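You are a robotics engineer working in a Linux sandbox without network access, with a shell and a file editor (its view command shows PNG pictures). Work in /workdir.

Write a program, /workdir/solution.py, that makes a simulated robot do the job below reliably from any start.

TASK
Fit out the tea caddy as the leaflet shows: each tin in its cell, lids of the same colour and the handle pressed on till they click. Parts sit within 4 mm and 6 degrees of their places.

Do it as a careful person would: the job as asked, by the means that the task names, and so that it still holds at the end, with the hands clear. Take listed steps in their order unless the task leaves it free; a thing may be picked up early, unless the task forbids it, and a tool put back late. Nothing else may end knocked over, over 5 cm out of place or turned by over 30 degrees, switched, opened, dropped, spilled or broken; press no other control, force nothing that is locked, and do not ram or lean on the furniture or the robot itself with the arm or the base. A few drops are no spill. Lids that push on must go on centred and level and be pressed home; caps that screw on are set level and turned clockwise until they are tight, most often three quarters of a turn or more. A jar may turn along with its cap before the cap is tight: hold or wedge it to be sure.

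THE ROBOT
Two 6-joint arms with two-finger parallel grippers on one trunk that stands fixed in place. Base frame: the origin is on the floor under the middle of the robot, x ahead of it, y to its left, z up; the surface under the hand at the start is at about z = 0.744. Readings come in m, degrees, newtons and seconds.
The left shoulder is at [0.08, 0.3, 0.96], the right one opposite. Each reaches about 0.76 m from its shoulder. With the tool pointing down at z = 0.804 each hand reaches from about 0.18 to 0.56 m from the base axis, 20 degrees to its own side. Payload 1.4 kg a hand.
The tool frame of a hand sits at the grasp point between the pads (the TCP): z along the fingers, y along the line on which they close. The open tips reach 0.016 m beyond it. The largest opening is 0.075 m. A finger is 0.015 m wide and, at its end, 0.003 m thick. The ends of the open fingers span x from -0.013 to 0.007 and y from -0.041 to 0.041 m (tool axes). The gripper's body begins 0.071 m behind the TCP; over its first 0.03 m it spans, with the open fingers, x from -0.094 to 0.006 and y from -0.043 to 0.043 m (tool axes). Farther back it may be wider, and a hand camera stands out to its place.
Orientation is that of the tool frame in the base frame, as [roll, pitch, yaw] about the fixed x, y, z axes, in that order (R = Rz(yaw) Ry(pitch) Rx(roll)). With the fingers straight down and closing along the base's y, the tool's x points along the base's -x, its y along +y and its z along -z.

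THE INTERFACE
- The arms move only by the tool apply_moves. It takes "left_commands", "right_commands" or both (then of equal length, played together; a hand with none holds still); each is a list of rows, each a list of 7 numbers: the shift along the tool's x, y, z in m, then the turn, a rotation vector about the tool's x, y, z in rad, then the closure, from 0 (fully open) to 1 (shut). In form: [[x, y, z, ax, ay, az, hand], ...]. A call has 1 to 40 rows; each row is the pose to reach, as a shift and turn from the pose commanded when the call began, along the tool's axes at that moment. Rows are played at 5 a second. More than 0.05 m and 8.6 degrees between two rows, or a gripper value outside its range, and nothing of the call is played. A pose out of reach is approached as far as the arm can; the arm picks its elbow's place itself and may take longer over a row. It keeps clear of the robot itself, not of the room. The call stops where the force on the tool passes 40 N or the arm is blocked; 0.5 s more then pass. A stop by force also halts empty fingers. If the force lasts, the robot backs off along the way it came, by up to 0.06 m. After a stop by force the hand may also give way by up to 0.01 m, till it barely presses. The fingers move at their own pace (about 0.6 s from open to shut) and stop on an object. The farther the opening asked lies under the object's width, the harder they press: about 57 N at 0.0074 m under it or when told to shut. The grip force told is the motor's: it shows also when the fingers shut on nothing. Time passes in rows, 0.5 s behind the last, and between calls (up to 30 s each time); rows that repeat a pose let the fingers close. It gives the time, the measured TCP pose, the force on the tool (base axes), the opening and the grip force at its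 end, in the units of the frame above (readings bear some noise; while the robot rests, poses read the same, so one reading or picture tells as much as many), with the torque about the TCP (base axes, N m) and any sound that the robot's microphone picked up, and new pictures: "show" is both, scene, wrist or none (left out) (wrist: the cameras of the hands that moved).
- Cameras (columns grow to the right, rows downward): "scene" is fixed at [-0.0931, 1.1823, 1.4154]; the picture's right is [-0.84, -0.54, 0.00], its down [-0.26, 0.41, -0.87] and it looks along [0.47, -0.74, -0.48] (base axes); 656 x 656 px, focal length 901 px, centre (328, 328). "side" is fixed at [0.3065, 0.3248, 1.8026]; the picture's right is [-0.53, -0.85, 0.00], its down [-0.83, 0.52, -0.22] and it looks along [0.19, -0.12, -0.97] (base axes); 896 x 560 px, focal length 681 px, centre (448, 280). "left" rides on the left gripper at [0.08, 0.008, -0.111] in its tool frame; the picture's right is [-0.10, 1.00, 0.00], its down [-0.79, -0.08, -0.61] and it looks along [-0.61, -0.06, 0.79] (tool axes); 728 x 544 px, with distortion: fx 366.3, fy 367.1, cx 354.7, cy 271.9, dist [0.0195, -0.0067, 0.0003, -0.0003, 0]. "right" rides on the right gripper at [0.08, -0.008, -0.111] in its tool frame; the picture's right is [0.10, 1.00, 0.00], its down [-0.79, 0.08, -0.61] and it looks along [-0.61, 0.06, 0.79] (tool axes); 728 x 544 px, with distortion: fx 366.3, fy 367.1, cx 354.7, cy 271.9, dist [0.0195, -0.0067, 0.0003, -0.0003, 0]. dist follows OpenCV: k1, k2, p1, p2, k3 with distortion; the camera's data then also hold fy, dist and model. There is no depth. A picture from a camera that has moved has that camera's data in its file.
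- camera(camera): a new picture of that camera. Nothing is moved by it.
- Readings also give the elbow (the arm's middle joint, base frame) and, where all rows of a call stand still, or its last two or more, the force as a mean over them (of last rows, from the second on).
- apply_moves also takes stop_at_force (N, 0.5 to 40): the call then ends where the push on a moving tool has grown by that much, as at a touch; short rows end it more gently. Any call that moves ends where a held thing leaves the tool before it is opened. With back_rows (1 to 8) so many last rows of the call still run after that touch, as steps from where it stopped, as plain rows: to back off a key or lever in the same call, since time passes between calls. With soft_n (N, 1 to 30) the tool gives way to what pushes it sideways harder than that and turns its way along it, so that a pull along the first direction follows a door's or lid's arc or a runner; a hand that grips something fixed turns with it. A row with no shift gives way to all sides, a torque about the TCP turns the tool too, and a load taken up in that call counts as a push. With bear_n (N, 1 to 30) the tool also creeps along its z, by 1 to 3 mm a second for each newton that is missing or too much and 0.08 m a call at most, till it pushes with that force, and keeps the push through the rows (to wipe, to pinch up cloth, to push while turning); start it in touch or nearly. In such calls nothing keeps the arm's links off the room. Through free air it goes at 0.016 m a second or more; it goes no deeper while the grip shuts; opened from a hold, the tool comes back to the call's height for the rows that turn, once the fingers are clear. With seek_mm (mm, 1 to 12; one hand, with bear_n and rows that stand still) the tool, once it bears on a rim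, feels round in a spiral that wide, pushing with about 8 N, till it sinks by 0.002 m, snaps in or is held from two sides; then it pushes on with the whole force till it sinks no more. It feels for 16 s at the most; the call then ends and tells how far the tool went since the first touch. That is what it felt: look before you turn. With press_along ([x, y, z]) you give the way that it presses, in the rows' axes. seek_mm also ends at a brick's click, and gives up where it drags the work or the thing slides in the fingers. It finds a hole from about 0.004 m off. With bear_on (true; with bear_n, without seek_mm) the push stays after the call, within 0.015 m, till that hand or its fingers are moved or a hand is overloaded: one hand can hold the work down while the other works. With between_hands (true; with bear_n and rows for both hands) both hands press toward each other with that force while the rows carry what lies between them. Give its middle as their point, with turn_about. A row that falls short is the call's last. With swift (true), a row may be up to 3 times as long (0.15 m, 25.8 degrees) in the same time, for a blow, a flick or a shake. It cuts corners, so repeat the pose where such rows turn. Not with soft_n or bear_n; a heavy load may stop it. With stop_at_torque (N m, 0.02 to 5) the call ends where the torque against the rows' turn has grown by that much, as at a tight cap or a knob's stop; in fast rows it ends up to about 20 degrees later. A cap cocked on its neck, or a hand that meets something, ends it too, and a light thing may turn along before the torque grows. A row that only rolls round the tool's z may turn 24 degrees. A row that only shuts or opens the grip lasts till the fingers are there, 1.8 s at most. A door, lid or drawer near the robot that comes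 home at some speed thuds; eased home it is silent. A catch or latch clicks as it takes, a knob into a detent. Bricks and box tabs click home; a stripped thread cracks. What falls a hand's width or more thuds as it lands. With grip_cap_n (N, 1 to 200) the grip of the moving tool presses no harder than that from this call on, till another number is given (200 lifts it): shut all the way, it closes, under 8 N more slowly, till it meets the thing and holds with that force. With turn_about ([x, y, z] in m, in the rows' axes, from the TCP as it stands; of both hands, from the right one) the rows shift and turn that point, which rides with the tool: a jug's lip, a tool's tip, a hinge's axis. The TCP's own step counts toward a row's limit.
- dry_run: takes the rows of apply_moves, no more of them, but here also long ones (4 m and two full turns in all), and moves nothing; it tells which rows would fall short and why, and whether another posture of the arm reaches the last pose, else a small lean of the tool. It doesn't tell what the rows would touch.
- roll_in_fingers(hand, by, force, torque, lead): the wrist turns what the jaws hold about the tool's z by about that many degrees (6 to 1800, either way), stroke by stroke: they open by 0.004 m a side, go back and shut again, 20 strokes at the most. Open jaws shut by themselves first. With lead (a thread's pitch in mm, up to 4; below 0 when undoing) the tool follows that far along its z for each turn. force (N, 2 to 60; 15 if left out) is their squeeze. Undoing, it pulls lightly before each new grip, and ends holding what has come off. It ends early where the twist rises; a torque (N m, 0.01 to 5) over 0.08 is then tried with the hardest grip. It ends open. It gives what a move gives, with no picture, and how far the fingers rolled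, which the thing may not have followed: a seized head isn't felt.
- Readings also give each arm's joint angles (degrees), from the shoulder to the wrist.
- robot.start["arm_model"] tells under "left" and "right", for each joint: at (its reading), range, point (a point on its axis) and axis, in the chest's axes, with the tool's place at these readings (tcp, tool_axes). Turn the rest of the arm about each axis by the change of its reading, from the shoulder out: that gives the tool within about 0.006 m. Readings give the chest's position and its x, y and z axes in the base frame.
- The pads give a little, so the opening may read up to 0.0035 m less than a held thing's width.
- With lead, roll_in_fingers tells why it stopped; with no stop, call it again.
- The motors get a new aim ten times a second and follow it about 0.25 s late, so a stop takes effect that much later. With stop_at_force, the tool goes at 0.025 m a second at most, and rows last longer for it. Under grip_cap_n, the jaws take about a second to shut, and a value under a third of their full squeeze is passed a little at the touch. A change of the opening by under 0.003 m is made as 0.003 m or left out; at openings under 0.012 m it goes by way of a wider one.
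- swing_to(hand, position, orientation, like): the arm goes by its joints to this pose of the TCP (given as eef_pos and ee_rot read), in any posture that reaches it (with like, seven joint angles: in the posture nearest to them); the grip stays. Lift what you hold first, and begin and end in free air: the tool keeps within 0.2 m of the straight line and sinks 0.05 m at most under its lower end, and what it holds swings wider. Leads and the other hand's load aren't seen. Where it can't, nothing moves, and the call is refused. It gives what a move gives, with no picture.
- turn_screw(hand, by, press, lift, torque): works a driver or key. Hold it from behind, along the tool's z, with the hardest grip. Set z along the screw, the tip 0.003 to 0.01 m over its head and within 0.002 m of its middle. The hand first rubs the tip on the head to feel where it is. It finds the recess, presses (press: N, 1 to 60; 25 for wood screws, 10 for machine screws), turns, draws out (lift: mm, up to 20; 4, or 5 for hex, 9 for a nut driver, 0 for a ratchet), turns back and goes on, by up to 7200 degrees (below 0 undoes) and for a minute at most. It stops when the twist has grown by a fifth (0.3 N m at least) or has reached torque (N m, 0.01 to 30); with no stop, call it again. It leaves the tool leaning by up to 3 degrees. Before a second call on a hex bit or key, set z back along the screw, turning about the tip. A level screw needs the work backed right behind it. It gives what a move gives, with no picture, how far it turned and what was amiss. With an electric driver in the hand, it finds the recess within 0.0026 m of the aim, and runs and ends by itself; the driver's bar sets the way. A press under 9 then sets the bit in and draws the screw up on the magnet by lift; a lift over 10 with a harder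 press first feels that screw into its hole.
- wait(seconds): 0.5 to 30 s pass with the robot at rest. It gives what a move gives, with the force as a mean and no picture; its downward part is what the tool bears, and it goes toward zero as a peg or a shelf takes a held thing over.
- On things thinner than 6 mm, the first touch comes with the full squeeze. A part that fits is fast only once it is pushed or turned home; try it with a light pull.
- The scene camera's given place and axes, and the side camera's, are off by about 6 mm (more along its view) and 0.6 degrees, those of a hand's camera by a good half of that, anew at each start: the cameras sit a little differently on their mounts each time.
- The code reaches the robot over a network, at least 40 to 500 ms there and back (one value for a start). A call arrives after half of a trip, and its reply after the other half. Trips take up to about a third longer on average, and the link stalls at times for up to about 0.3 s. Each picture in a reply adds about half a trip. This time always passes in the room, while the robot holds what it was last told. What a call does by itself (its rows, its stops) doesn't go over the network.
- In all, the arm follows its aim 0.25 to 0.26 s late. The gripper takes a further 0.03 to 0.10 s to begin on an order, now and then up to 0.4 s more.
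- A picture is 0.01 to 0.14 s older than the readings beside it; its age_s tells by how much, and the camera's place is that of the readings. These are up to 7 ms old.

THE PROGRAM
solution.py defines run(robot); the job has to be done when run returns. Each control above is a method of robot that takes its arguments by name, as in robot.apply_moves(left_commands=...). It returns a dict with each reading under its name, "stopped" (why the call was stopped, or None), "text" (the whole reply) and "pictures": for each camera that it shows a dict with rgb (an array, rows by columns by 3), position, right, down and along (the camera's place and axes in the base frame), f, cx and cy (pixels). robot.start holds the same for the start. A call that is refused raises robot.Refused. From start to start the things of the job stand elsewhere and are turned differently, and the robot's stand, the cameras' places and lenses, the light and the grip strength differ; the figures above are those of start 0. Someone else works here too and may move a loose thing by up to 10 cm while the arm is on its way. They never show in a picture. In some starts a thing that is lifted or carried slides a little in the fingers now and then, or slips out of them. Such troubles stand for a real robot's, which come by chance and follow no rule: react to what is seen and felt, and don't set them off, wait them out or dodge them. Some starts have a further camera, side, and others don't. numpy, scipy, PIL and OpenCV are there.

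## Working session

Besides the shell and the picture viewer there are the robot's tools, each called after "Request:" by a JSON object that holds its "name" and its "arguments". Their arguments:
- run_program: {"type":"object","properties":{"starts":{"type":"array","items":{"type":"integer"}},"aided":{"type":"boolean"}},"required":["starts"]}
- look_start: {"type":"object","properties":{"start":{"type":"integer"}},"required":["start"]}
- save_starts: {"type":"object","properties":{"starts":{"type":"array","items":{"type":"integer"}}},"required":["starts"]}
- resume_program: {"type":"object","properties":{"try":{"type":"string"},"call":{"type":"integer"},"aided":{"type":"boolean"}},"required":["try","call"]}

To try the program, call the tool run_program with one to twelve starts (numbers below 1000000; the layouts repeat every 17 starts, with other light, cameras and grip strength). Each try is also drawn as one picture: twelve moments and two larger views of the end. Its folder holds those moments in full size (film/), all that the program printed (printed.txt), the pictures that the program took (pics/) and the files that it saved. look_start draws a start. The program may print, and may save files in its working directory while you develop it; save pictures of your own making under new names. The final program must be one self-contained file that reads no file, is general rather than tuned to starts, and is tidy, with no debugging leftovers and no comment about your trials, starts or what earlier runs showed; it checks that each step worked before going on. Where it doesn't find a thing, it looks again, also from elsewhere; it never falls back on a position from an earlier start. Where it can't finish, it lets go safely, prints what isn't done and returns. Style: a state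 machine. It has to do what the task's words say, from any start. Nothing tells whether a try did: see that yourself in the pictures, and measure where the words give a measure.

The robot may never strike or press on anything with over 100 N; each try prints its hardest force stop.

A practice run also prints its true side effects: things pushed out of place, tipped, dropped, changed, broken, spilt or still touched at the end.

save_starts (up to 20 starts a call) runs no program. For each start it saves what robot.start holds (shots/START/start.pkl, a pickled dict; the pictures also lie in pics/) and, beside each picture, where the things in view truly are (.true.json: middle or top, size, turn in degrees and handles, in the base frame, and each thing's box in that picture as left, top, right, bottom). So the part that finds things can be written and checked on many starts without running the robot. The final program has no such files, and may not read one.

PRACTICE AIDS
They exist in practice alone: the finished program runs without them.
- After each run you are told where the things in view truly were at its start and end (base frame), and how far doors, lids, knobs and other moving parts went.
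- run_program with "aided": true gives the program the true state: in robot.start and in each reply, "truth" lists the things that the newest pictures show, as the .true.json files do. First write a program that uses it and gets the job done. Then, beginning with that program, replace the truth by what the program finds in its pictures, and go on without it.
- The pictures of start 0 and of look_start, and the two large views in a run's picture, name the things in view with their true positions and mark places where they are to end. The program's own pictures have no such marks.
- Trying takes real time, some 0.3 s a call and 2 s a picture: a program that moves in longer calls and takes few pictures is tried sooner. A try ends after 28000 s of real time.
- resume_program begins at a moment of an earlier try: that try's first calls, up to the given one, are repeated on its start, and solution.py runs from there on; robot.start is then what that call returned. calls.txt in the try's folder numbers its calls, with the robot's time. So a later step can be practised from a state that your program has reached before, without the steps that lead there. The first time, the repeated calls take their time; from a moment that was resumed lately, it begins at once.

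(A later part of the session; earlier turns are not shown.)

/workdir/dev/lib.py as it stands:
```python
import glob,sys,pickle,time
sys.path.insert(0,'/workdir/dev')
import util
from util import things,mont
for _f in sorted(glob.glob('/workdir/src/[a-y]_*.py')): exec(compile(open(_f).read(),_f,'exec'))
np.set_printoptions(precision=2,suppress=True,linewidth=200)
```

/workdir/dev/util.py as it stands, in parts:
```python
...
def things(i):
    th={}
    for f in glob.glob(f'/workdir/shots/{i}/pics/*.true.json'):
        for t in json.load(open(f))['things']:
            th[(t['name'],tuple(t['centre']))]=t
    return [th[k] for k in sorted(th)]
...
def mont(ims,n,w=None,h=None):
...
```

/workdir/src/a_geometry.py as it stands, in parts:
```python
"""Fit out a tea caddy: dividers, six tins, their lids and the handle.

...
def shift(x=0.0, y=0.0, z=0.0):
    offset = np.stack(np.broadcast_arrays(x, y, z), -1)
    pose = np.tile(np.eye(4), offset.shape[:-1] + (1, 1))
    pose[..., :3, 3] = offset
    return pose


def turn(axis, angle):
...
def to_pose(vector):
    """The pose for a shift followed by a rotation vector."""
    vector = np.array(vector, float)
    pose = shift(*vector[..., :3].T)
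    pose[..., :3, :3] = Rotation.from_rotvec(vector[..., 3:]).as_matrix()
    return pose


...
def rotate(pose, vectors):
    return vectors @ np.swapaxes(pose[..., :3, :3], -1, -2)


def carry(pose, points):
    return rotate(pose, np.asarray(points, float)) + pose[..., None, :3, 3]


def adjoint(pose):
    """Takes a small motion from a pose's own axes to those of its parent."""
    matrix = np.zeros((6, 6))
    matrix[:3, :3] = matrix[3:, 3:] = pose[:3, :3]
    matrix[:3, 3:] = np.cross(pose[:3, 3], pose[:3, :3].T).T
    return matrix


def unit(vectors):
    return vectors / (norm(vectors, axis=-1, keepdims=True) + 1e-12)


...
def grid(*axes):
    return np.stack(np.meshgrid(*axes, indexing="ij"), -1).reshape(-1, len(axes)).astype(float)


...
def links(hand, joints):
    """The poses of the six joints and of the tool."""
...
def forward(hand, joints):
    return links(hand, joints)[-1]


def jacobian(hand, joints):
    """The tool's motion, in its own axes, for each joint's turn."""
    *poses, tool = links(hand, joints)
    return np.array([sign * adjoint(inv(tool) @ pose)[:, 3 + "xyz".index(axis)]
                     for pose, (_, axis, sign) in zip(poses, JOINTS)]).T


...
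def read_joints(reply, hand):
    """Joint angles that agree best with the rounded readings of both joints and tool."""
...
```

```bash
cd /workdir && cat > src/b_shapes.py <<'E'


# ---------------------------------------------------------------- shapes

EDGE_SPACING = 4.0


class Shape:
    """Convex solids, and the lines, rings (radius, z) and round flanks (radius, z0, z1) that show."""

    def __init__(self, solids, lines=(), rings=(), flanks=()):
        self.solids = [np.array(solid, float) for solid in solids]
        self.lines, self.rings, self.flanks = lines, rings, flanks
        corners = np.vstack(self.solids)
        self.low, self.high = corners.min(0), corners.max(0)
        self.middle = (self.low + self.high) / 2
        self.radius = norm(corners - self.middle, axis=1).max()

    @staticmethod
    def sample(lines):
        samples = [np.zeros((0, 6))]
        for start, end in np.array(lines, float).reshape(-1, 2, 3):
            count = max(1, int(norm(end - start) / EDGE_SPACING))
            share = (np.arange(count)[:, None] + 0.5) / count
            samples.append(np.c_[start + share * (end - start), np.tile(unit(end - start), (count, 1))])
        return np.vstack(samples)

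    @cached_property
    def fixed_edges(self):
        angle = np.arange(0, 360, 9) * DEG
        cos, sin, zero = np.cos(angle), np.sin(angle), 0 * angle
        return np.vstack([self.sample(self.lines)]
                         + [np.c_[radius * cos, radius * sin, z + zero, -sin, cos, zero] for radius, z in self.rings])

    def edges(self, eye):
        """Points and directions of the edges as seen from the eye."""
        lines = []
        for (radius, bottom, top), side in product(self.flanks, SIDES):
            if norm(eye[:2]) > radius:
                angle = np.arctan2(eye[1], eye[0]) + side * np.arccos(radius / norm(eye[:2]))
                lines.append([(radius * np.cos(angle), radius * np.sin(angle), z) for z in (bottom, top)])
        return np.vstack([self.fixed_edges, self.sample(lines)])

    @cached_property
    def faces(self):
        planes = [np.unique(ConvexHull(solid).equations.round(5), axis=0) for solid in self.solids]
        return np.vstack(planes), np.cumsum([0] + [len(p) for p in planes[:-1]])

    def hides(self, points, eye, margin):
        planes, starts = self.faces
        outside = points @ planes[:, :3].T + planes[:, 3] - margin
        rate = (eye - points) @ planes[:, :3].T + 1e-9
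        crossing = -outside / rate
        enter = np.maximum.reduceat(np.where(rate < 0, crossing, 0), starts, axis=1)
        leave = np.minimum.reduceat(np.where(rate > 0, crossing, 1), starts, axis=1)
        return (np.maximum(enter, 0) < np.minimum(leave, 1)).any(1)


def box(x, y, z):
    """Corners of a box; a single number stands for a span to both sides of zero."""
    return grid(*[(-span, span) if np.isscalar(span) else span for span in (x, y, z)])


def wires(corners):
    corners = np.unique(corners, axis=0)
    return [(a, b) for k, a in enumerate(corners) for b in corners[:k] if (a != b).sum() == 1]


def drum(*rings):
    angles = np.arange(0, 360, 20) * DEG
    return np.array([(radius * np.cos(a), radius * np.sin(a), z) for radius, z in rings for a in angles])


RIM, FLOOR, PITCH = 44.0, 6.0, 59.2


def caddy_shape():
    length, width, inner_length, inner_width, groove, depth = 105.0, 64.5, 86.4, 56.9, 3.15, 3.5
    solids = [box(length, width, (0, FLOOR))]
    lines = wires(box(length, width, (0, RIM))) + wires(box(inner_length, inner_width, (FLOOR, FLOOR)))
    for side in SIDES:
        solids += [box(length, (side * inner_width, side * width), (0, RIM)),
                   box((side * inner_length, side * length), width, (0, RIM))]
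        lines += wires(box((side * 96.0, side * 101.4), 8.8, (RIM, RIM)))
        along = [-inner_length, *(x * PITCH / 2 + dx * groove for x, dx in product(SIDES, SIDES)), inner_length]
        across = [-inner_width, -groove, groove, inner_width]
        for stops, inward in (([(x, side * inner_width, RIM) for x in along], (0, side * depth, 0)),
                              ([(side * inner_length, y, RIM) for y in across], (side * depth, 0, 0))):
            stops = np.array(stops)
            lines += [*stops.reshape(-1, 2, 3), *(stops[1:-1] + inward).reshape(-1, 2, 3)]
            lines += [(stop, (*stop[:2], FLOOR)) for stop in stops[1:-1]]
    return Shape(solids, lines)


def gripper_shape(opening, g=(7, -5, 16, 2, -45, -48, 8.5, 6, -12, 13, 19, -58, 13, 19, -69)):
    solids = [box((-96, 6), 43, (-101, -69)), drum((30, -101), (30, -195)) - (44, 0, 0),
              box((-96, 13), opening / 2 + 19, (-75, -60))]
    lines = []
    for side in SIDES:
        tip, heel, root, knee, hip, base = finger = np.array(
            [(g[0], g[3], g[2]), (g[1], 0, g[2]), (g[4], 0, g[5]), g[6:9], g[9:12], g[12:15]], float)
        inner = finger * (1, 0, 1)
        pieces = [[tip, heel, inner[0], knee, inner[3], (-23, 0, -12), (-23, 6, -12)],
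                  [knee, inner[3], hip, inner[4], base, inner[5], (-23, 0, -12), (-23, 6, -12), (-58, 0, -69), (-58, 19, -69)]]
        solids += [(np.array(piece) + (0, opening / 2, 0)) * (1, side, 1) for piece in pieces]
        outline = np.array([(tip, knee), (knee, hip), (hip, base), (inner[0], heel), (heel, root)])
        lines += list((outline + (0, opening / 2, 0)) * (1, side, 1))
    return Shape(solids, lines)


def tin_shape(g=(25, 37, 55, 60, 23.5, 22, 71, 0.5)):
    return Shape([drum((g[0], 0), (g[0], g[3])), drum((g[4], g[3]), (g[4], 69), (g[5], g[6]))],
                 rings=[(g[0], g[7]), (g[0], g[1]), (g[0], g[2]), (g[4], g[3]), (g[5], g[6])], flanks=[(g[0], 0, g[3]), (g[4], g[3], 69)])


def lid_shape(g=(26, 12.5, 24.5, 14, 0)):
    return Shape([drum((g[0], 0), (g[0], g[1]), (g[2], g[3]))], rings=[(g[0], g[4]), (g[0], g[1]), (g[2], g[3])], flanks=[(g[0], 0, g[1])])


CADDY = caddy_shape()
TIN, LID = tin_shape(), lid_shape()
E
cat > src/c_picture.py <<'E'


# ---------------------------------------------------------------- pictures

class Picture:
    """A camera's picture, with the readings of the arms at that moment."""

    def __init__(self, name, data, stance):
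        self.camera, self.stance, self.rgb = name + " camera", stance, np.asarray(data["rgb"], np.uint8)
        self.size = np.array(self.rgb.shape[1::-1])
        self.focal = np.array([data["f"], data.get("fy", data["f"])])
        self.centre = np.array([data["cx"], data["cy"]]) - 0.5
        self.distortion = np.array(data.get("dist", np.zeros(5)), float)
        self.told_pose = shift(*np.array(data["position"]) * 1000)
        axes = np.array([data["right"], data["down"], data["along"]]).T
        self.told_pose[:3, :3] = Rotation.from_matrix(axes).as_matrix()

    def project(self, points):
        k1, k2, p1, p2, k3 = self.distortion
        depth = np.maximum(points[..., 2], 1)
        x, y = points[..., 0] / depth, points[..., 1] / depth
        r = np.minimum(x * x + y * y, 2.5)
        gain = 1 + r * (k1 + r * (k2 + r * k3)) + np.clip(2 * p1 * y + 2 * p2 * x, -0.1, 0.1)
        return np.stack([x * gain + p2 * r, y * gain + p1 * r], -1) * self.focal + self.centre

    def rays(self, pixels):
        matrix = np.array([[self.focal[0], 0, self.centre[0]], [0, self.focal[1], self.centre[1]], [0, 0, 1]])
        flat = cv2.undistortPoints(np.array(pixels, float).reshape(-1, 1, 2), matrix, self.distortion)[:, 0]
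        return np.c_[flat, np.ones(len(flat))]

    def shows(self, points):
        pixels = self.project(points)
        return (points[..., 2] > 20) & ((pixels > 4) & (pixels < self.size - 5)).all(-1)

    @staticmethod
    def read(image, pixels):
        return cv2.remap(image, pixels.astype(np.float32), None, cv2.INTER_LINEAR, borderMode=cv2.BORDER_REPLICATE)

    @cached_property
    def light(self):
        return cv2.GaussianBlur((self.rgb / np.float32(255)) ** 2, (0, 0), 0.7)

    @cached_property
    def slopes(self):
        """The colour gradient's tensor at four scales."""
        image, levels = cv2.GaussianBlur(self.rgb.astype(np.float32), (0, 0), 0.7), []
        for _ in range(4):
            across, down = (cv2.Sobel(image, cv2.CV_32F, *order, scale=1 / 8) for order in ((1, 0), (0, 1)))
            levels.append(np.dstack([np.einsum("ijk,ijk->ij", a, b)
                                     for a, b in ((across, across), (across, down), (down, down))]))
            image = cv2.pyrDown(image)
        return levels

    def trace(self, pose, edges):
        """Where edges fall in the picture, their normals there and the pixels to a millimetre."""
        points = carry(pose, edges[:, :3])
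        pixels = self.project(points)
        along = self.project(points + 0.1 * rotate(pose, edges[:, 3:])) - pixels
        return pixels, unit(along)[..., ::-1] * (1, -1), norm(along, axis=-1) * 10

    def support(self, pixels, normals, level):
        """From 0 to 1, how clearly the picture has an edge of that direction at each pixel."""
        xx, xy, yy = np.moveaxis(self.read(self.slopes[level], pixels / 2 ** level), -1, 0)
        u, v = normals[..., 0], normals[..., 1]
        over = np.abs(xx * u * u + 2 * xy * u * v + yy * v * v)
        contrast = np.maximum(np.sqrt(over) - 2 * np.sqrt(np.abs(xx + yy - over)), 0)
        return contrast / (contrast + 4)

    def nearest_edges(self, pixels, normals, reach):
        """The distance along each normal to the most likely edge, and that edge's contrast."""
        def profile(steps):
            spots = pixels[:, None] + steps[..., None] * normals[:, None]
            return sum(self.read(self.light, spots + k * normals[:, None, ::-1] * (1, -1)) for k in (-1.5, 0, 1.5)) / 3

        steps = np.arange(-reach - 2, reach + 2.1, 0.5)
        shade = 255 * np.sqrt(profile(steps[None]))
        contrast = norm(shade[:, 4:] - shade[:, :-4], axis=2)
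        peaks = contrast[:, 1:-1] * (contrast[:, 1:-1] >= np.maximum(contrast[:, 2:], contrast[:, :-2]))
        best = (peaks * np.exp(-0.5 * (steps[3:-3] / (0.7 * reach)) ** 2)).argmax(1)
        distance = steps[3:-3][best]
        for _ in range(2):
            light = profile(distance[:, None] + np.arange(-2, 3))
            slope = light[:, 2:] - light[:, :-2]
            before, at, after = (slope * slope[:, 1:2]).sum(2).T
            distance = distance + np.clip(0.5 * (before - after) / np.minimum(before - 2 * at + after, -1e-9), -0.6, 0.6)
        return distance, peaks[np.arange(len(best)), best]
E
cat > src/d_world.py <<'E'


# ---------------------------------------------------------------- what is where

def spread(x=0.0, y=0.0, z=0.0, roll=0.0, pitch=0.0, yaw=0.0):
    """The covariance for standard deviations in millimetres and degrees."""
    return np.diag(np.array([x, y, z, roll * DEG, pitch * DEG, yaw * DEG]) ** 2)


JOINT_OFFSET = np.diag((np.array([0.8, 1.0, 1.0, 2.5, 2.5, 2.5]) * DEG) ** 2)
JOINT_SAG = np.diag((np.array([0, 0.4, 0.4, 0.6, 0, 0]) * DEG) ** 2)
JOINT_PLAY = np.diag((np.array([0.17, 0.1, 0.1, 0.17, 0.2, 0.2]) * DEG) ** 2)
MODEL_ERROR = spread(0.12, 0.12, 0.12, 0.08, 0.08, 0.08)


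@dataclass
class Body:
    parent: str
    pose: np.ndarray
    shape: Shape


@dataclass
class Match:
    """A shape fitted to a picture: its motion from the expected pose and what that tells."""
    score: float = 0.0
    share: float = 0.0
    surprise: float = 0.0
    motion: np.ndarray = None
    information: np.ndarray = None
    evidence: np.ndarray = None


class World:
    """A Kalman filter over the arms' errors, the cameras' mounts and the poses of the things."""

    def __init__(self, stance):
        self.bodies, self.spans, self.values, self.covariance = {}, {}, {}, np.zeros((0, 0))
        self.stance = dict(stance)
        for hand in HANDS:
            for name, covariance in (("offset", JOINT_OFFSET), ("sag", JOINT_SAG), ("play", JOINT_PLAY)):
                self.values[f"{hand} {name}"] = np.zeros(6)
                self.forget(f"{hand} {name}", covariance)
            self.put(hand + " gripper", hand, np.eye(4), spread(), gripper_shape(stance[hand][1]))

    def forget(self, name, covariance):
        if name not in self.spans:
            self.spans[name] = slice(len(self.covariance), len(self.covariance) + 6)
            self.covariance = np.pad(self.covariance, (0, 6))
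        span = self.spans[name]
        self.covariance[span] = self.covariance[:, span] = 0
        self.covariance[span, span] = covariance

    def loosen(self, name, covariance):
        self.covariance[self.spans[name], self.spans[name]] += covariance

    def put(self, name, parent, pose, covariance, shape=None):
        known = self.bodies.get(name)
        self.bodies[name] = Body(parent, pose, shape or (known and known.shape))
        self.forget(name, covariance)

    def take_stance(self, stance):
        """Follows the arms to their joint angles and openings; a joint's play is drawn anew as it turns."""
        for hand, (joints, opening) in stance.items():
            span = self.spans[hand + " play"]
            kept = np.exp(-np.abs(joints - self.stance[hand][0]) / (2 * DEG))
            self.values[hand + " play"] *= kept
            self.covariance[span] *= kept[:, None]
            self.covariance[:, span] *= kept
            self.loosen(hand + " play", JOINT_PLAY * (1 - kept ** 2))
            if opening != self.stance[hand][1]:
                self.bodies[hand + " gripper"].shape = gripper_shape(opening)
        self.stance = dict(stance)

    @staticmethod
    def levers(hand, joints):
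        *poses, tool = links(hand, joints)
        outward = poses[0][..., :2, 0]
        weight = (tool @ shift(-44, 0, -100))[..., :2, 3]
        return np.stack([((weight - pose[..., :2, 3]) * outward).sum(-1) / 400 for pose in poses], -1)

    def joint_error(self, hand, joints):
        """What the true joint angles have beyond their readings."""
        values = self.values
        return values[hand + " offset"] + values[hand + " play"] + values[hand + " sag"] * self.levers(hand, joints)

    def locate(self, name):
        """A body's pose, and its motion in its own axes for a change of each unknown."""
        slopes = np.zeros((6, len(self.covariance)))
        if name is None:
            return np.eye(4), slopes
        if name in HANDS:
            joints = self.stance[name][0]
            true = joints + self.joint_error(name, joints)
            slopes[:, self.spans[name + " offset"]] = slopes[:, self.spans[name + " play"]] = arm = jacobian(name, true)
            slopes[:, self.spans[name + " sag"]] = arm * self.levers(name, joints)
            return forward(name, true), slopes
        body = self.bodies[name]
        parent, slopes = self.locate(body.parent)
        slopes = adjoint(inv(body.pose)) @ slopes
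        slopes[:, self.spans[name]] += np.eye(6)
        return parent @ body.pose, slopes

    def pose(self, name):
        if name is None:
            return np.eye(4)
        if name in HANDS:
            joints = self.stance[name][0]
            return forward(name, joints + self.joint_error(name, joints))
        return self.pose(self.bodies[name].parent) @ self.bodies[name].pose

    def relation(self, frame, name):
        (origin, origin_slopes), (pose, slopes) = self.locate(frame), self.locate(name)
        relative = inv(origin) @ pose
        return relative, slopes - adjoint(inv(relative)) @ origin_slopes

    def doubt(self, frame, name):
        slopes = self.relation(frame, name)[1]
        return slopes @ self.covariance @ slopes.T

    def unhidden(self, eye, points, owner=None):
        """Which points no body hides from the eye."""
        seen = np.ones(len(points), bool)
        sight = unit(points - eye)
        for name, body in self.bodies.items():
            if body.shape:
                pose = self.pose(name)
                middle = carry(pose, [body.shape.middle]) - eye
                near = seen & (norm(np.cross(sight, middle), axis=1) < body.shape.radius + 2)
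                if near.any():
                    local = carry(inv(pose), np.vstack([eye, points[near]]))
                    seen[near] = ~body.shape.hides(local[1:], local[0], -0.3 if name == owner else 1.0)
        return seen

    def visible_edges(self, picture, name, motion):
        """The edges in sight if the body had moved so, and their share of those that face the camera."""
        shape, camera = self.bodies[name].shape, self.pose(picture.camera)
        pose = self.pose(name) @ to_pose(motion)
        eye = (inv(pose) @ camera)[:3, 3]
        edges = shape.edges(eye)
        edges = edges[~shape.hides(edges[:, :3], eye, -0.3)]
        points = carry(pose, edges[:, :3])
        self.bodies[name].shape = None
        seen = picture.shows(carry(inv(camera), points)) & self.unhidden(camera[:3, 3], points)
        self.bodies[name].shape = shape
        return edges[seen], seen.mean()

    def match(self, picture, name):
        """Fits a body to a picture within what is known of its pose."""
        pose, covariance = self.relation(picture.camera, name)[0], self.doubt(picture.camera, name) + MODEL_ERROR
        edges, share = self.visible_edges(picture, name, np.zeros(6))
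        if len(edges) < 12:
            return Match(share=share)
        matches = [self.refine(picture, name, pose, covariance, motion)
                   for motion in likely_motions(picture, pose, covariance, edges)]
        return max(matches, key=lambda match: match.score - 0.002 * match.surprise)

    def refine(self, picture, name, pose, covariance, motion):
        edges, share = self.visible_edges(picture, name, motion)
        if len(edges) < 12:
            return Match(share=share)
        prior, nudges = inv(covariance), np.vstack([np.zeros(6), np.diag([1e-2] * 3 + [1e-4] * 3)])
        for reach in (5, 3, 2, 1.5):
            pixels, normals, scale = picture.trace(pose @ to_pose(motion), edges)
            distance, contrast = picture.nearest_edges(pixels, normals, reach)
            length = np.minimum(scale * EDGE_SPACING / 5, 1)
            moved = picture.project(carry(pose @ to_pose(motion + nudges), edges[:, :3]))
            slopes = ((moved[1:] - moved[0]) * normals).sum(-1).T / np.diag(nudges[1:])
            wanted = distance + slopes @ motion
            for _ in range(4):
                misfit = (slopes @ motion - wanted) / (0.5 * reach)
                weights = length * np.clip((contrast - 5) / 25, 0, 1) / (1 + misfit ** 2) ** 2 / 0.6 ** 2
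                information, evidence = slopes.T @ (slopes * weights[:, None]), slopes.T @ (weights * wanted)
                motion = solve(information + prior, evidence)
        support = picture.support((pixels + distance[:, None] * normals)[None], normals[None], 0)[0]
        agreement = np.minimum(2.5 * support, 1) / (1 + (slopes @ motion - wanted) ** 4)
        score = (agreement * length).sum() / (length.sum() + 2)
        return Match(score, share, motion @ prior @ motion, motion, information, evidence)

    def absorb(self, picture, name, match):
        slopes = self.relation(picture.camera, name)[1]
        shared = self.covariance @ slopes.T
        gain = shared @ inv(np.eye(6) + match.information @ (slopes @ shared + MODEL_ERROR))
        change = gain @ match.evidence
        self.covariance -= gain @ match.information @ shared.T
        self.covariance = (self.covariance + self.covariance.T) / 2
        for key, value in self.values.items():
            value += change[self.spans[key]]
        for key, body in self.bodies.items():
            body.pose = body.pose @ to_pose(change[self.spans[key]])


def likely_motions(picture, pose, covariance, edges):
    """A coarse-to-fine search for the motions that bring a body's edges onto the picture's."""
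    edges = edges[::1 + len(edges) // 130]
    root, prior = np.linalg.cholesky(covariance), inv(covariance)
    pixels = picture.project(carry(pose @ to_pose(np.vstack([np.zeros(6), root.T])), edges[:, :3]))
    blur = np.sqrt(np.median(((pixels[1:] - pixels[0]) ** 2).sum((0, 2))))
    best, width = np.zeros((1, 6)), 1.3
    if blur < 1.5:
        return best
    top = int(np.clip(np.log2(blur / 1.5), 0, 3))
    for level in (top, *range(top, -1, -1)):
        motions = np.vstack([best, np.resize(best, (300, 6)) + width * RANDOM.normal(size=(300, 6)) @ root.T])
        pixels, normals, _ = picture.trace(pose @ to_pose(motions), edges)
        scores = picture.support(pixels, normals, level).mean(1) - 0.002 * (motions @ prior * motions).sum(1)
        kept = []
        while len(kept) < 8 and np.isfinite(scores.max()):
            kept.append(scores.argmax())
            scores[np.abs(pixels[:, ::8] - pixels[kept[-1], ::8]).mean((1, 2)) < 0.7 * 2 ** level] = -np.inf
        best, width = motions[kept], min(0.6, 1.5 * 2 ** level / blur)
    return np.vstack([best[:2], np.zeros(6)])
E
cat >> dev/lib.py <<'E'
def stance_of(r): return {h:(read_joints(r,h),r[h+'_width']*1e3) for h in HANDS}
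def load(path,tags=None):
    out=[];truth={}
    for k,(tag,qc,r) in enumerate(pickle.load(open(path+'/log.pkl','rb'))):
        for t in r.get('truth') or []: truth.setdefault((t['name'],) if 'short' not in t['name'] else (t['name'],tuple(np.round(t['centre'],2))),t)
        if tags and tag not in tags or 'left_width' not in r: continue
        for c,d in (r.get('pictures') or {}).items():
            if c in HANDS:
                p=Picture(c,d,stance_of(r));p.tag=tag;p.k=k;out.append(p)
    return out,list(truth.values())
def new_world(pics):
    w=World(pics[0].stance)
    for h in HANDS:
        p=next((p for p in pics if p.camera==h+' camera'),None)
        if p: w.put(p.camera,h,inv(forward(h,p.stance[h][0]))@p.told_pose,spread(2.5,2.5,3.5,.35,.35,.35))
    w.put('table',None,shift(z=742),spread(z=7))
    return w
def overlay(w,p,names=None,z=1,g=.8):
    im=cv2.resize((255*(p.rgb[:,:,::-1]/255)**g).astype(np.uint8),None,fx=z,fy=z,interpolation=cv2.INTER_CUBIC)
    for n,b in list(w.bodies.items()):
        if b.shape and (not names or n in names):
            e,_=w.visible_edges(p,n,np.zeros(6))
            for u in p.project(carry(inv(w.pose(p.camera))@w.pose(n),e[:,:3])): cv2.circle(im,tuple(np.round(((u+.5)*z-.5)*16).astype(int).tolist()),14,(255,0,255) if b.parent in HANDS else (0,255,0),-1,cv2.LINE_AA,4)
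    return im
def put_truth(w,truth,only=None):
    for t in truth:
        n=t['name'];c=np.array(t['centre'])*1e3
        if n=='tea caddy':
            if 'caddy' not in w.bodies: w.put('caddy','table',shift(*c[:2])@turn('z',t['yaw']*DEG),spread(.3,.3,yaw=.3),CADDY)
        elif only: pass
        elif 'tea tin' in n: w.put(n.split()[0]+' tin','table',shift(*c[:2]),spread(.3,.3),TIN)
        elif 'tin lid' in n: w.put(n.split()[0]+' lid','table',shift(*c[:2]),spread(.3,.3),LID)
E
cat > /tmp/t.py <<'E'
import sys; sys.path.insert(0,'/workdir/dev')
from lib import *
pics,truth=load('runs/005_start9',('survey','close'))
w=new_world(pics);put_truth(w,truth)
ims=[]
for p in [pics[i] for i in (5,4,3,2,7,6,1,0)]+pics[8:]:
    w.take_stance(p.stance);t=time.time();o=[]
    for n in [p.camera.split()[0]+' gripper','caddy']+[n for n in w.bodies if n[-3:] in('tin','lid')]:
        m=w.match(p,n)
        if m.score>0: o.append(f'{n[:1]}{n.split()[-1][0]} {m.score:.2f}/{m.share:.1f}/{m.surprise:.0f}')
        if m.score>.5 and m.share>.3 and 'grip' not in n: w.absorb(p,n,m)
    print(p.k,p.camera,round(time.time()-t,1),*o,sep=' | ');ims.append(overlay(w,p))
print({k:v/DEG for k,v in w.values.items()},w.pose('table')[2,3])
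cv2.imwrite('v/a.png',mont(ims[:3]+ims[9:12],3,640,480))
E
python3 /tmp/t.py
```

```text
2 | left camera | 0.2 | lg 0.55/1.0/7 | cc 0.91/1.0/1 | gt 0.35/0.7/5 | rt 0.56/0.2/1 | yt 0.59/1.0/8 | bt 0.70/1.0/2 | ot 0.77/1.0/8 | pt 0.29/0.5/2 | rl 0.71/1.0/6 | pl 0.71/1.0/2
2 | right camera | 0.2 | rg 0.51/1.0/2 | cc 0.79/0.8/10 | gt 0.60/0.8/2 | rt 0.51/1.0/2 | yt 0.51/1.0/1 | bt 0.63/1.0/0 | ot 0.69/1.0/1 | pt 0.01/0.1/0 | gl 0.74/1.0/1 | rl 0.42/0.3/0 | yl 0.70/1.0/1 | bl 0.81/1.0/1 | ol 0.67/1.0/2 | pl 0.78/1.0/3
1 | left camera | 0.2 | lg 0.51/1.0/6 | cc 0.89/1.0/2 | gt 0.33/0.1/0 | rt 0.35/0.3/1 | yt 0.68/0.9/3 | bt 0.65/1.0/1 | ot 0.63/1.0/5 | pt 0.65/1.0/4 | gl 0.67/0.2/1 | rl 0.73/1.0/1 | pl 0.76/1.0/1
1 | right camera | 0.2 | rg 0.47/1.0/9 | cc 0.61/0.6/8 | gt 0.49/1.0/4 | rt 0.17/1.0/1 | yt 0.57/1.0/8 | bt 0.58/1.0/1 | ot 0.61/1.0/0 | gl 0.17/0.7/0 | rl 0.76/0.9/1 | yl 0.75/1.0/1 | bl 0.77/1.0/1 | ol 0.72/1.0/2 | pl 0.76/1.0/0
3 | left camera | 0.2 | lg 0.51/1.0/6 | cc 0.79/0.8/8 | gt 0.58/0.6/1 | rt 0.60/1.0/0 | yt 0.68/0.1/0 | bt 0.60/1.0/2 | ot 0.70/1.0/6 | pt 0.61/1.0/1 | gl 0.60/0.5/1 | rl 0.75/0.7/3 | yl 0.72/1.0/1 | bl 0.79/1.0/7 | ol 0.75/1.0/0 | pl 0.71/1.0/1
3 | right camera | 0.1 | rg 0.43/1.0/59 | cc 0.71/0.0/2 | gl 0.71/0.4/7 | yl 0.28/0.1/0 | bl 0.29/1.0/2 | ol 0.59/1.0/64
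0 | left camera | 0.2 | lg 0.62/1.0/4 | cc 0.79/0.4/4 | yt 0.64/1.0/1 | bt 0.74/0.5/1 | ot 0.69/0.7/2 | gl 0.79/1.0/1 | rl 0.67/0.9/0 | yl 0.71/1.0/1 | ol 0.70/0.4/3 | pl 0.77/1.0/0
0 | right camera | 0.2 | rg 0.27/1.0/32 | cc 0.81/0.7/34 | pt 0.47/1.0/0 | gl 0.65/1.0/13 | yl 0.70/1.0/16 | bl 0.54/1.0/10 | ol 0.67/1.0/6 | pl 0.76/0.9/1
11 | left camera | 0.1 | lg 0.72/1.0/11 | pt 0.69/0.5/3
14 | left camera | 0.2 | lg 0.61/1.0/14 | cc 0.83/0.1/6 | gt 0.57/1.0/5 | rt 0.50/0.7/3 | yt 0.58/0.9/4 | bt 0.50/1.0/9 | pt 0.58/1.0/4 | rl 0.69/0.1/1
17 | left camera | 0.1 | lg 0.64/1.0/12 | cc 0.82/0.5/9 | gt 0.68/0.1/1 | rt 0.65/0.3/1 | yt 0.62/1.0/8 | bt 0.62/1.0/2 | ot 0.52/0.8/7 | rl 0.67/1.0/7
21 | right camera | 0.2 | rg 0.32/1.0/29 | cc 0.74/0.7/32 | gt 0.47/0.3/0 | rt 0.59/0.8/0 | pt 0.37/0.8/0 | gl 0.68/1.0/1 | yl 0.89/0.6/14 | bl 0.65/0.9/9 | ol 0.72/0.9/4
24 | right camera | 0.1 | rg 0.28/1.0/8 | cc 0.72/0.7/44 | bt 0.55/0.8/20 | pt 0.69/0.1/0 | gl 0.76/1.0/9 | pl 0.76/0.9/25
27 | right camera | 0.1 | rg 0.23/1.0/4
30 | right camera | 0.2 | rg 0.24/1.0/4 | cc 0.88/0.6/32 | gt 0.19/0.4/1 | rt 0.46/1.0/5 | bt 0.39/0.3/0 | pt 0.56/1.0/8
33 | right camera | 0.1 | rg 0.22/1.0/9
36 | right camera | 0.1 | rg 0.21/1.0/9 | cc 0.94/0.1/2 | pt 0.57/1.0/1
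{'left offset': array([-0.05, -0.08,  0.51, -0.8 , -0.26,  1.49]), 'left sag': array([0.  , 0.12, 0.39, 0.67, 0.  , 0.  ]), 'left play': array([ 0.  ,  0.  , -0.  ,  0.  ,  0.05,  0.04]), 'right offset': array([ 0.21, -2.3 ,  2.93, -6.02,  0.32,  1.31]), 'right sag': array([0.  , 0.64, 0.4 , 0.24, 0.  , 0.  ]), 'right play': array([ 0.07, -0.06, -0.02, -0.03, -0.14, -0.02])} 737.3806826800578
```

View /workdir/v/a.png

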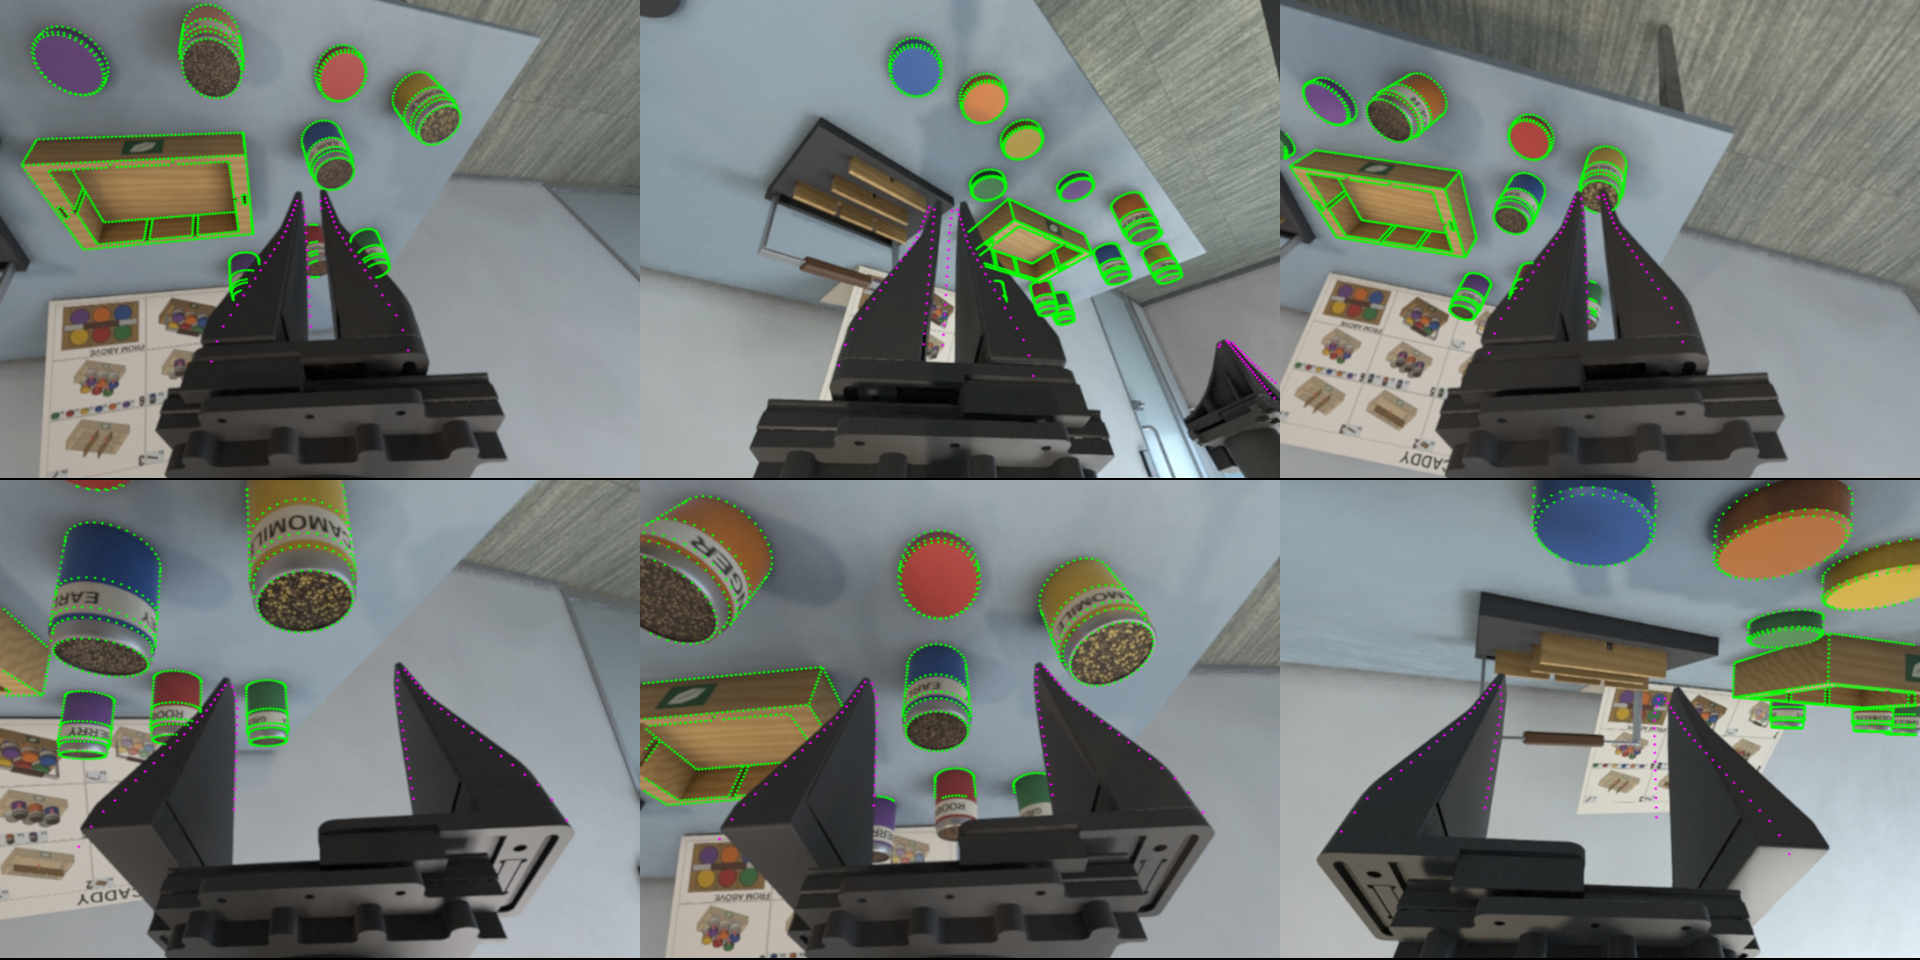

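```bash
cd /workdir && cat > /tmp/fing.py <<'E'
import sys; sys.path.insert(0,'/workdir/dev')
from lib import *
from scipy.optimize import least_squares
from scipy.sparse import lil_matrix
groups={}
for run,st in [('005',s) for s in (0,9,11,14,15,2)]+[('003',13),('003',7)]:
    pics,_=load(f'runs/{run}_start{st}')
    s=util.start(st);pics+=[Picture(h,s['pictures'][h],stance_of(s)) for h in HANDS]
    for p in pics:
        h=p.camera.split()[0];p.w=p.stance[h][1];p.mount=inv(forward(h,p.stance[h][0]))@p.told_pose
        g=groups.setdefault((st,h),[])
        if sum(abs(q.w-p.w)<1 for q in g)<2: g.append(p)
for st in range(17):
    s=util.start(st)
    for h in HANDS:
        if (st,h) not in groups:
            p=Picture(h,s['pictures'][h],stance_of(s));p.w=75.;p.mount=inv(forward(h,p.stance[h][0]))@p.told_pose;groups[st,h]=[p]
keys=list(groups);print({k:[round(p.w,1) for p in groups[k]] for k in keys[:16]})
# params: tip(x,t,z) heelx rootx knee(x,t,z) hip(x,t,z) base(x,t,z) inner offset, root inner
def E(g,w):
    tip=(g[0],g[1],g[2]);heel=(g[3],g[14],g[2]);root=(g[4],g[15],-35);knee=g[5:8];hip=g[8:11];base=g[11:14]
    out=[]
    for side in SIDES:
        for a,b,n,m in ((tip,knee,10,.12),(knee,hip,16,.1),(hip,base,5,.25),(heel,root,16,.08),((g[0],g[14],g[2]),heel,4,.25),(tip,(g[0],g[14],g[2]),1,.5)):
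            a=(np.array(a)+(0,w/2,0))*(1,side,1);b=(np.array(b)+(0,w/2,0))*(1,side,1);t=np.linspace(m,1-m,n)[:,None]
            out.append(np.c_[a+t*(b-a),np.tile(unit(b-a),(n,1))])
    return np.vstack(out)
g0=np.array([7,2,16,-5,-36,8.5,6,-12,13,21,-58,13,21,-69,0,0.]);NG=len(g0)
for k in keys:
    for p in groups[k]:
        v=p.rgb.max(2);m=((v<np.median(v[330:400,200:520][v[330:400,200:520]<90])*1.0+28)).astype(np.uint8);m[420:,150:570]=1
        m=cv2.morphologyEx(m,cv2.MORPH_OPEN,np.ones((3,3)))
        p.sd=(cv2.distanceTransform(1-m,cv2.DIST_L2,5)-cv2.distanceTransform(m,cv2.DIST_L2,5))
sig=np.r_[2.5,2.5,3.5,np.ones(3)*.35*DEG]
def solve_all(x,mode,scale):
    def one(g,m,k):
        r=[m]
        for p in groups[k]:
            u=p.project(carry(inv(p.mount@to_pose(m*sig)),E(g,p.w)[:,:3]))
            d=p.read(p.sd,u[None])[0] if mode==0 else ((u-p.tgt)*p.n).sum(1)*p.ok
            r.append(d)
        return np.concatenate(r)
    for it in range(6):
        H=np.zeros((len(x),len(x)));b=np.zeros(len(x));H[:NG,:NG]=np.eye(NG)/100;b[:NG]=(x[:NG]-g0)/100;allr=[]
        for i,k in enumerate(keys):
            idx=np.r_[0:NG,NG+6*i:NG+6*i+6];y=x[idx];f=lambda y:one(y[:NG],y[NG:],k);r=f(y)
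            h=.1 if mode==0 else 1e-3
            J=np.array([(f(y+e*h)-r)/h for e in np.eye(len(y))]).T
            w=1/(1+(r/scale)**2)/(2*scale)**2;w[:6]=1;allr.append(r[6:])
            H[np.ix_(idx,idx)]+=J.T@(J*w[:,None]);b[idx]+=J.T@(w*r)
        x=x-solve(H,b)
        if mode and it==1: break
    print(mode,np.median(np.abs(np.concatenate(allr))),x[:NG],np.sqrt(np.diag(inv(H)))[:NG],sep='\n');return x
x=np.r_[g0,np.zeros(6*len(keys))]
x=solve_all(x,0,5);x=solve_all(x,0,1.5)
for reach in (4,2,2):
    for i,k in enumerate(keys):
        for p in groups[k]:
            u,n,_=p.trace(inv(p.mount@to_pose(x[NG+6*i:NG+6*i+6]*sig)),E(x[:NG],p.w));d,c=p.nearest_edges(u,n,reach);p.tgt=u+d[:,None]*n;p.n=n;p.ok=c>25
    x=solve_all(x,1,reach/8)
M=x[NG:].reshape(-1,6)*sig/[1,1,1,DEG,DEG,DEG];print(M[:16],M.mean(0),M[:12].std(0))
E
time python3 /tmp/fing.py
```

```text
{(0, 'right'): [38.1, 8.1, 8.1, 74.8, 74.8], (0, 'left'): [38.1, 8.1, 8.1, 74.5, 74.5, 0.0], (9, 'right'): [38.1, 8.0, 8.0, 74.9, 74.9], (9, 'left'): [38.1, 8.0, 8.0, 74.9, 74.9, 7.0, 0.0], (11, 'right'): [38.0, 8.0, 8.0, 75.0], (11, 'left'): [38.0, 8.0, 8.0, 75.0], (14, 'right'): [38.0, 8.1, 8.1, 75.1], (14, 'left'): [38.0, 8.1, 8.1, 75.1], (15, 'right'): [37.9, 7.9, 7.9, 75.0], (15, 'left'): [37.9, 7.9, 7.9, 75.0], (2, 'right'): [38.0, 8.0, 8.0, 75.0], (2, 'left'): [38.0, 8.0, 8.0, 75.0], (13, 'left'): [75.0, 37.0, 6.0, 75.0, 37.0, 6.0, 5.0], (13, 'right'): [75.0, 37.0, 6.0, 75.0, 37.9, 6.0], (7, 'left'): [75.1, 37.1, 5.9, 75.1, 38.0, 5.9], (7, 'right'): [75.1, 38.0, 5.9, 75.1, 38.0, 5.9]}
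0
1.34375
[  6.53   2.97  15.97  -4.82 -42.16   7.58   6.56 -10.77   8.27  24.12 -55.37   6.71  24.03 -66.78   0.28   1.03]
[0.37 0.2  0.48 0.5  0.54 0.36 0.17 0.44 0.35 0.22 0.34 0.76 0.41 0.55 0.12 0.14]
0
1.25
[  6.62   3.02  15.48  -4.75 -43.6    7.27   6.64 -10.86   7.84  24.1  -55.22   7.18  23.81 -67.47   0.27   1.21]
[0.13 0.07 0.16 0.17 0.18 0.12 0.06 0.15 0.12 0.07 0.12 0.27 0.14 0.19 0.04 0.05]
1
0.3270433942541383
[  7.36   2.77  15.48  -5.51 -48.03   7.2    7.45 -10.83   7.71  24.42 -52.62   8.5   23.91 -55.92  -0.16   1.67]
[0.52 0.04 0.56 0.54 0.77 0.51 0.05 0.57 0.51 0.07 0.57 0.69 0.25 8.71 0.03 0.04]
1
0.20968441797457138
[  7.47   2.77  15.26  -5.87 -48.25   7.26   7.58 -11.2    7.74  24.45 -52.69  11.12  22.36 -65.09  -0.19   1.78]
[0.51 0.02 0.55 0.52 0.78 0.51 0.03 0.55 0.5  0.05 0.55 2.05 1.3  8.43 0.02 0.03]
1
0.19948508087156774
[  7.53   2.76  15.13  -6.13 -48.33   7.27   7.62 -11.3    7.76  24.46 -52.75  11.92  21.88 -69.77  -0.21   1.84]
[0.51 0.02 0.55 0.52 0.78 0.51 0.03 0.55 0.5  0.05 0.55 2.62 1.6  9.37 0.02 0.03]
[[ 0.2  -1.47 -0.81 -0.1  -0.32 -0.61]
 [-0.86  1.13  1.45  0.12  0.13 -0.26]
 [-1.04 -0.33  2.15  0.34  0.37  0.46]
 [ 0.93  4.02 -0.34  0.05 -0.17 -0.17]
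 [ 2.98 -2.76  1.66  0.2  -0.53  0.24]
 [ 1.02 -0.15  1.35  0.01 -0.1   0.15]
 [-0.43 -1.02  0.04 -0.07  0.11  0.07]
 [ 0.38  0.58  0.5  -0.43 -0.12 -0.24]
 [-1.12  1.59 -0.53 -0.17 -0.16 -0.  ]
 [ 6.64  2.83 -2.44  0.05  0.17  0.07]
 [-4.31 -0.45  0.14  0.28 -0.15 -0.42]
 [ 1.92 -1.33  2.3   0.52 -0.6   0.08]
 [-0.07 -2.1  -2.77 -0.03 -0.2  -0.19]
 [ 0.63 -0.28  4.52 -0.12 -0.67  0.44]
 [-1.35  0.21 -0.64 -0.   -0.08 -0.13]
 [-1.52 -0.54 -3.81 -0.19 -0.12  0.1 ]] [ 0.11 -0.08 -0.5   0.02 -0.07 -0.03] [2.54 1.84 1.33 0.24 0.27 0.28]
real	0m16.018s
user	0m15.876s
sys	0m0.767s
```

```bash
cd /workdir && cat >> /tmp/fing.py <<'E'
np.set_printoptions(precision=1,linewidth=300)
for h in HANDS:
  for lo,hi in((70,80),(30,40),(4,10)):
    R=[]
    for i,k in enumerate(keys):
        for p in groups[k]:
            if k[1]==h and lo<p.w<hi:
                u=p.project(carry(inv(p.mount@to_pose(x[NG+6*i:NG+6*i+6]*sig)),E(x[:NG],p.w)[:,:3]));R.append(np.where(p.ok,((u-p.tgt)*p.n).sum(1),np.nan))
    R=np.nan_to_num(np.nanmedian(R,0),nan=9.9).reshape(2,-1);R[1]*=-1
    print(h,lo)
    for r in R: print(' '.join('%3d'%round(v*10) for v in r))
E
python3 /tmp/fing.py 2>/dev/null| tail -18
```

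```text
left 70
 -1   0  -1   0   0   0   0   0   0   0   1   2   1   1   1   0   1   0   0   0   1   1   0   1   0  -1   1  -1  -5  -9 -10   9   6   3  -1  -2  -1  -1  -1  -1   0   0   0   0   0   1   1  -1  -1  -1   0  -2
 -1  -1  -1  -1  -1  -1  -1   0   0   0   1   1   1   1   0   0   0   0   0   0   0   0   0   0  -1  -8 -99  29 -14 -99 -99   6   3   0  -3  -4  -4  -2  -1  -1   0   0   1   2   3   3   5   2   2   1   2  -3
left 30
  0  -1  -2  -3  -3  -3  -3  -3  -3  -2  -1   0  -1  -1  -1  -1  -2  -3  -3  -2  -3  -3  -3  -3  -2  -4   7   4   6   6   5   5   1  -1  -3  -5  -6  -5  -3  -2  -3  -2  -2  -1  -1   0   4   1   1  -2   2  -3
  4   3   4   5   2   3   5   1   0   0  -1   1   1   1   1   0   4   1  -1   3   0   1   6   7   5  -2 -23 -21 -19 -16 -13   5   2  -1  -5  -4  -4  -3  -3  -3   2  -1   1   2   4   6   2   6   6   6   6  -1
left 4
  1   2   0   1   1   1   0   0   0   1   0  -1  -1   0  -1  -1   0   0   0   0   0   0   0   0   0   0  22  24  24  21  23   5   1  -2  -5  -5  -4  -4  -2  -1   0   1   2   3   4   6  10   6   6   5   5   0
  2   4   2   2   3   2   2   2   1   0  -2  -1   0   0  -1   0   1   2   1   0   2   1   3   4   2  -1  -1   2   7  12  18  -6  -6  -7  -9  -8  -6  -5  -3  -2  -1  -1   2   3   4   5   5   0  -4  -6  -4   1
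right 70
 -1  -1  -1  -1  -1   0  -1   0   0   0   1   1   0   0   0   0   0   0  -2   0   0   0   0   0  -1  -6   4   3  -4 -16   0   5   3   0  -2  -3  -4  -2  -2   0   0   1   1   2   2   4   6   1   1   0   1  -2
 -1  -1   0   0   0   0   0   0   0   0   1   1   1   1   1   1   1   0   0   1   0  -1   0  -1  -1  -1   3  -1  -3  -6  -9  10   7   2   0  -2  -1  -1  -1  -3  -3  -1  -1  -1   0   0   0   0   0   0   1  -1
right 30
  0  -1   0   0  -1   0  -1  -1  -1   1  -3  -2  -1  -2  -1  -1  -1   0   0   1   0   0   1   0  -2  -6 -19 -15 -16 -22 -14   4   1  -3  -7  -7  -6  -6  -2  -1  -2  -2   1   2   2   5   8   3   2   2   4  -6
  0   0  -1   0   1   1   0   2   1   1   1   1   1   1   1   1   1  -1   1   0   1   0   1   0  -1  -1  15  13  14  12  11   8   5   3  -2  -3  -1  -1  -2  -2  -2  -1   2   3   4   4   4   3   4   2   5  -1
right 4
  2   2   2   3   2   2   3   2   2   2   0  -1   0   0  -1   1   1   2   2   2   2   3   3   4   2  -1  -3   2   9  14  19  -5  -4  -7  -7  -5  -4  -3  -2   1   1   2   4   4   7   7  12   1  -3  -6  -6   0
  1   1   1   2   0  -1   1   0   2   0  -2  -2  -2  -2   0   0  -1  -2  -1  -2  -1   0   0   0   0  -1  21  22  23  26  24   2   0  -2  -6  -5  -5  -6  -5  -5  -2  -2  -2  -1   1   1   1   6   5   4   3  -2
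```

```bash
cd /workdir && python3 - <<'E'
s=open('/tmp/fing.py').read()
s=s.replace("(hip,base,5,.25),(heel,root,16,.08)","(heel,base,6,.15),(base,root,12,.08)").replace("13,21,-58,13,21,-69,0,0.]","8,24.4,-53,-18,0,0,0,1.]").replace("[7,2,16,-5,-36,8.5,6,-12,","[7,2.7,16,-5.5,-46,7,7.5,-11,")
s=s[:s.index("for h in HANDS:\n  for lo,hi")]
open('/tmp/fing.py','w').write(s)
E
python3 /tmp/fing.py | tail -20
```

```text
1
0.15243283919826522
[  7.06   2.85  15.89  -3.86 -50.06   7.13   7.59 -11.16   7.52  25.08 -53.9  -16.63   0.01   2.1   -0.05   2.25]
[0.51 0.02 0.55 0.53 0.8  0.51 0.03 0.55 0.5  3.78 9.2  0.61 0.02 0.67 0.02 0.04]
[[ 0.31 -1.16 -0.47  0.01 -0.37 -0.67]
 [-1.12  1.2   1.83  0.15  0.24 -0.27]
 [-1.16 -0.25  2.61  0.38  0.41  0.4 ]
 [ 0.84  4.07 -0.07  0.06 -0.13 -0.16]
 [ 2.82 -2.83  1.82  0.16 -0.48  0.12]
 [ 0.75 -0.23  1.7  -0.02  0.    0.13]
 [-0.39 -0.94  0.13 -0.06  0.09  0.06]
 [ 0.35  0.57  0.88 -0.44 -0.11 -0.24]
 [-0.85  1.55 -0.3  -0.18 -0.28 -0.03]
 [ 6.64  2.85 -2.2   0.04  0.18  0.07]
 [-4.07 -0.51  0.24  0.23 -0.26 -0.34]
 [ 1.74 -1.28  2.48  0.52 -0.52  0.04]
 [-0.17 -2.11 -2.28 -0.02 -0.14 -0.2 ]
 [ 0.65 -0.33  4.82 -0.16 -0.69  0.43]
 [-1.27  0.22 -0.41 -0.01 -0.1  -0.1 ]
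 [-1.63 -0.64 -3.52 -0.26 -0.09  0.06]] [ 0.02 -0.06 -0.41  0.   -0.06 -0.04] [2.48 1.83 1.36 0.24 0.28 0.27]
```

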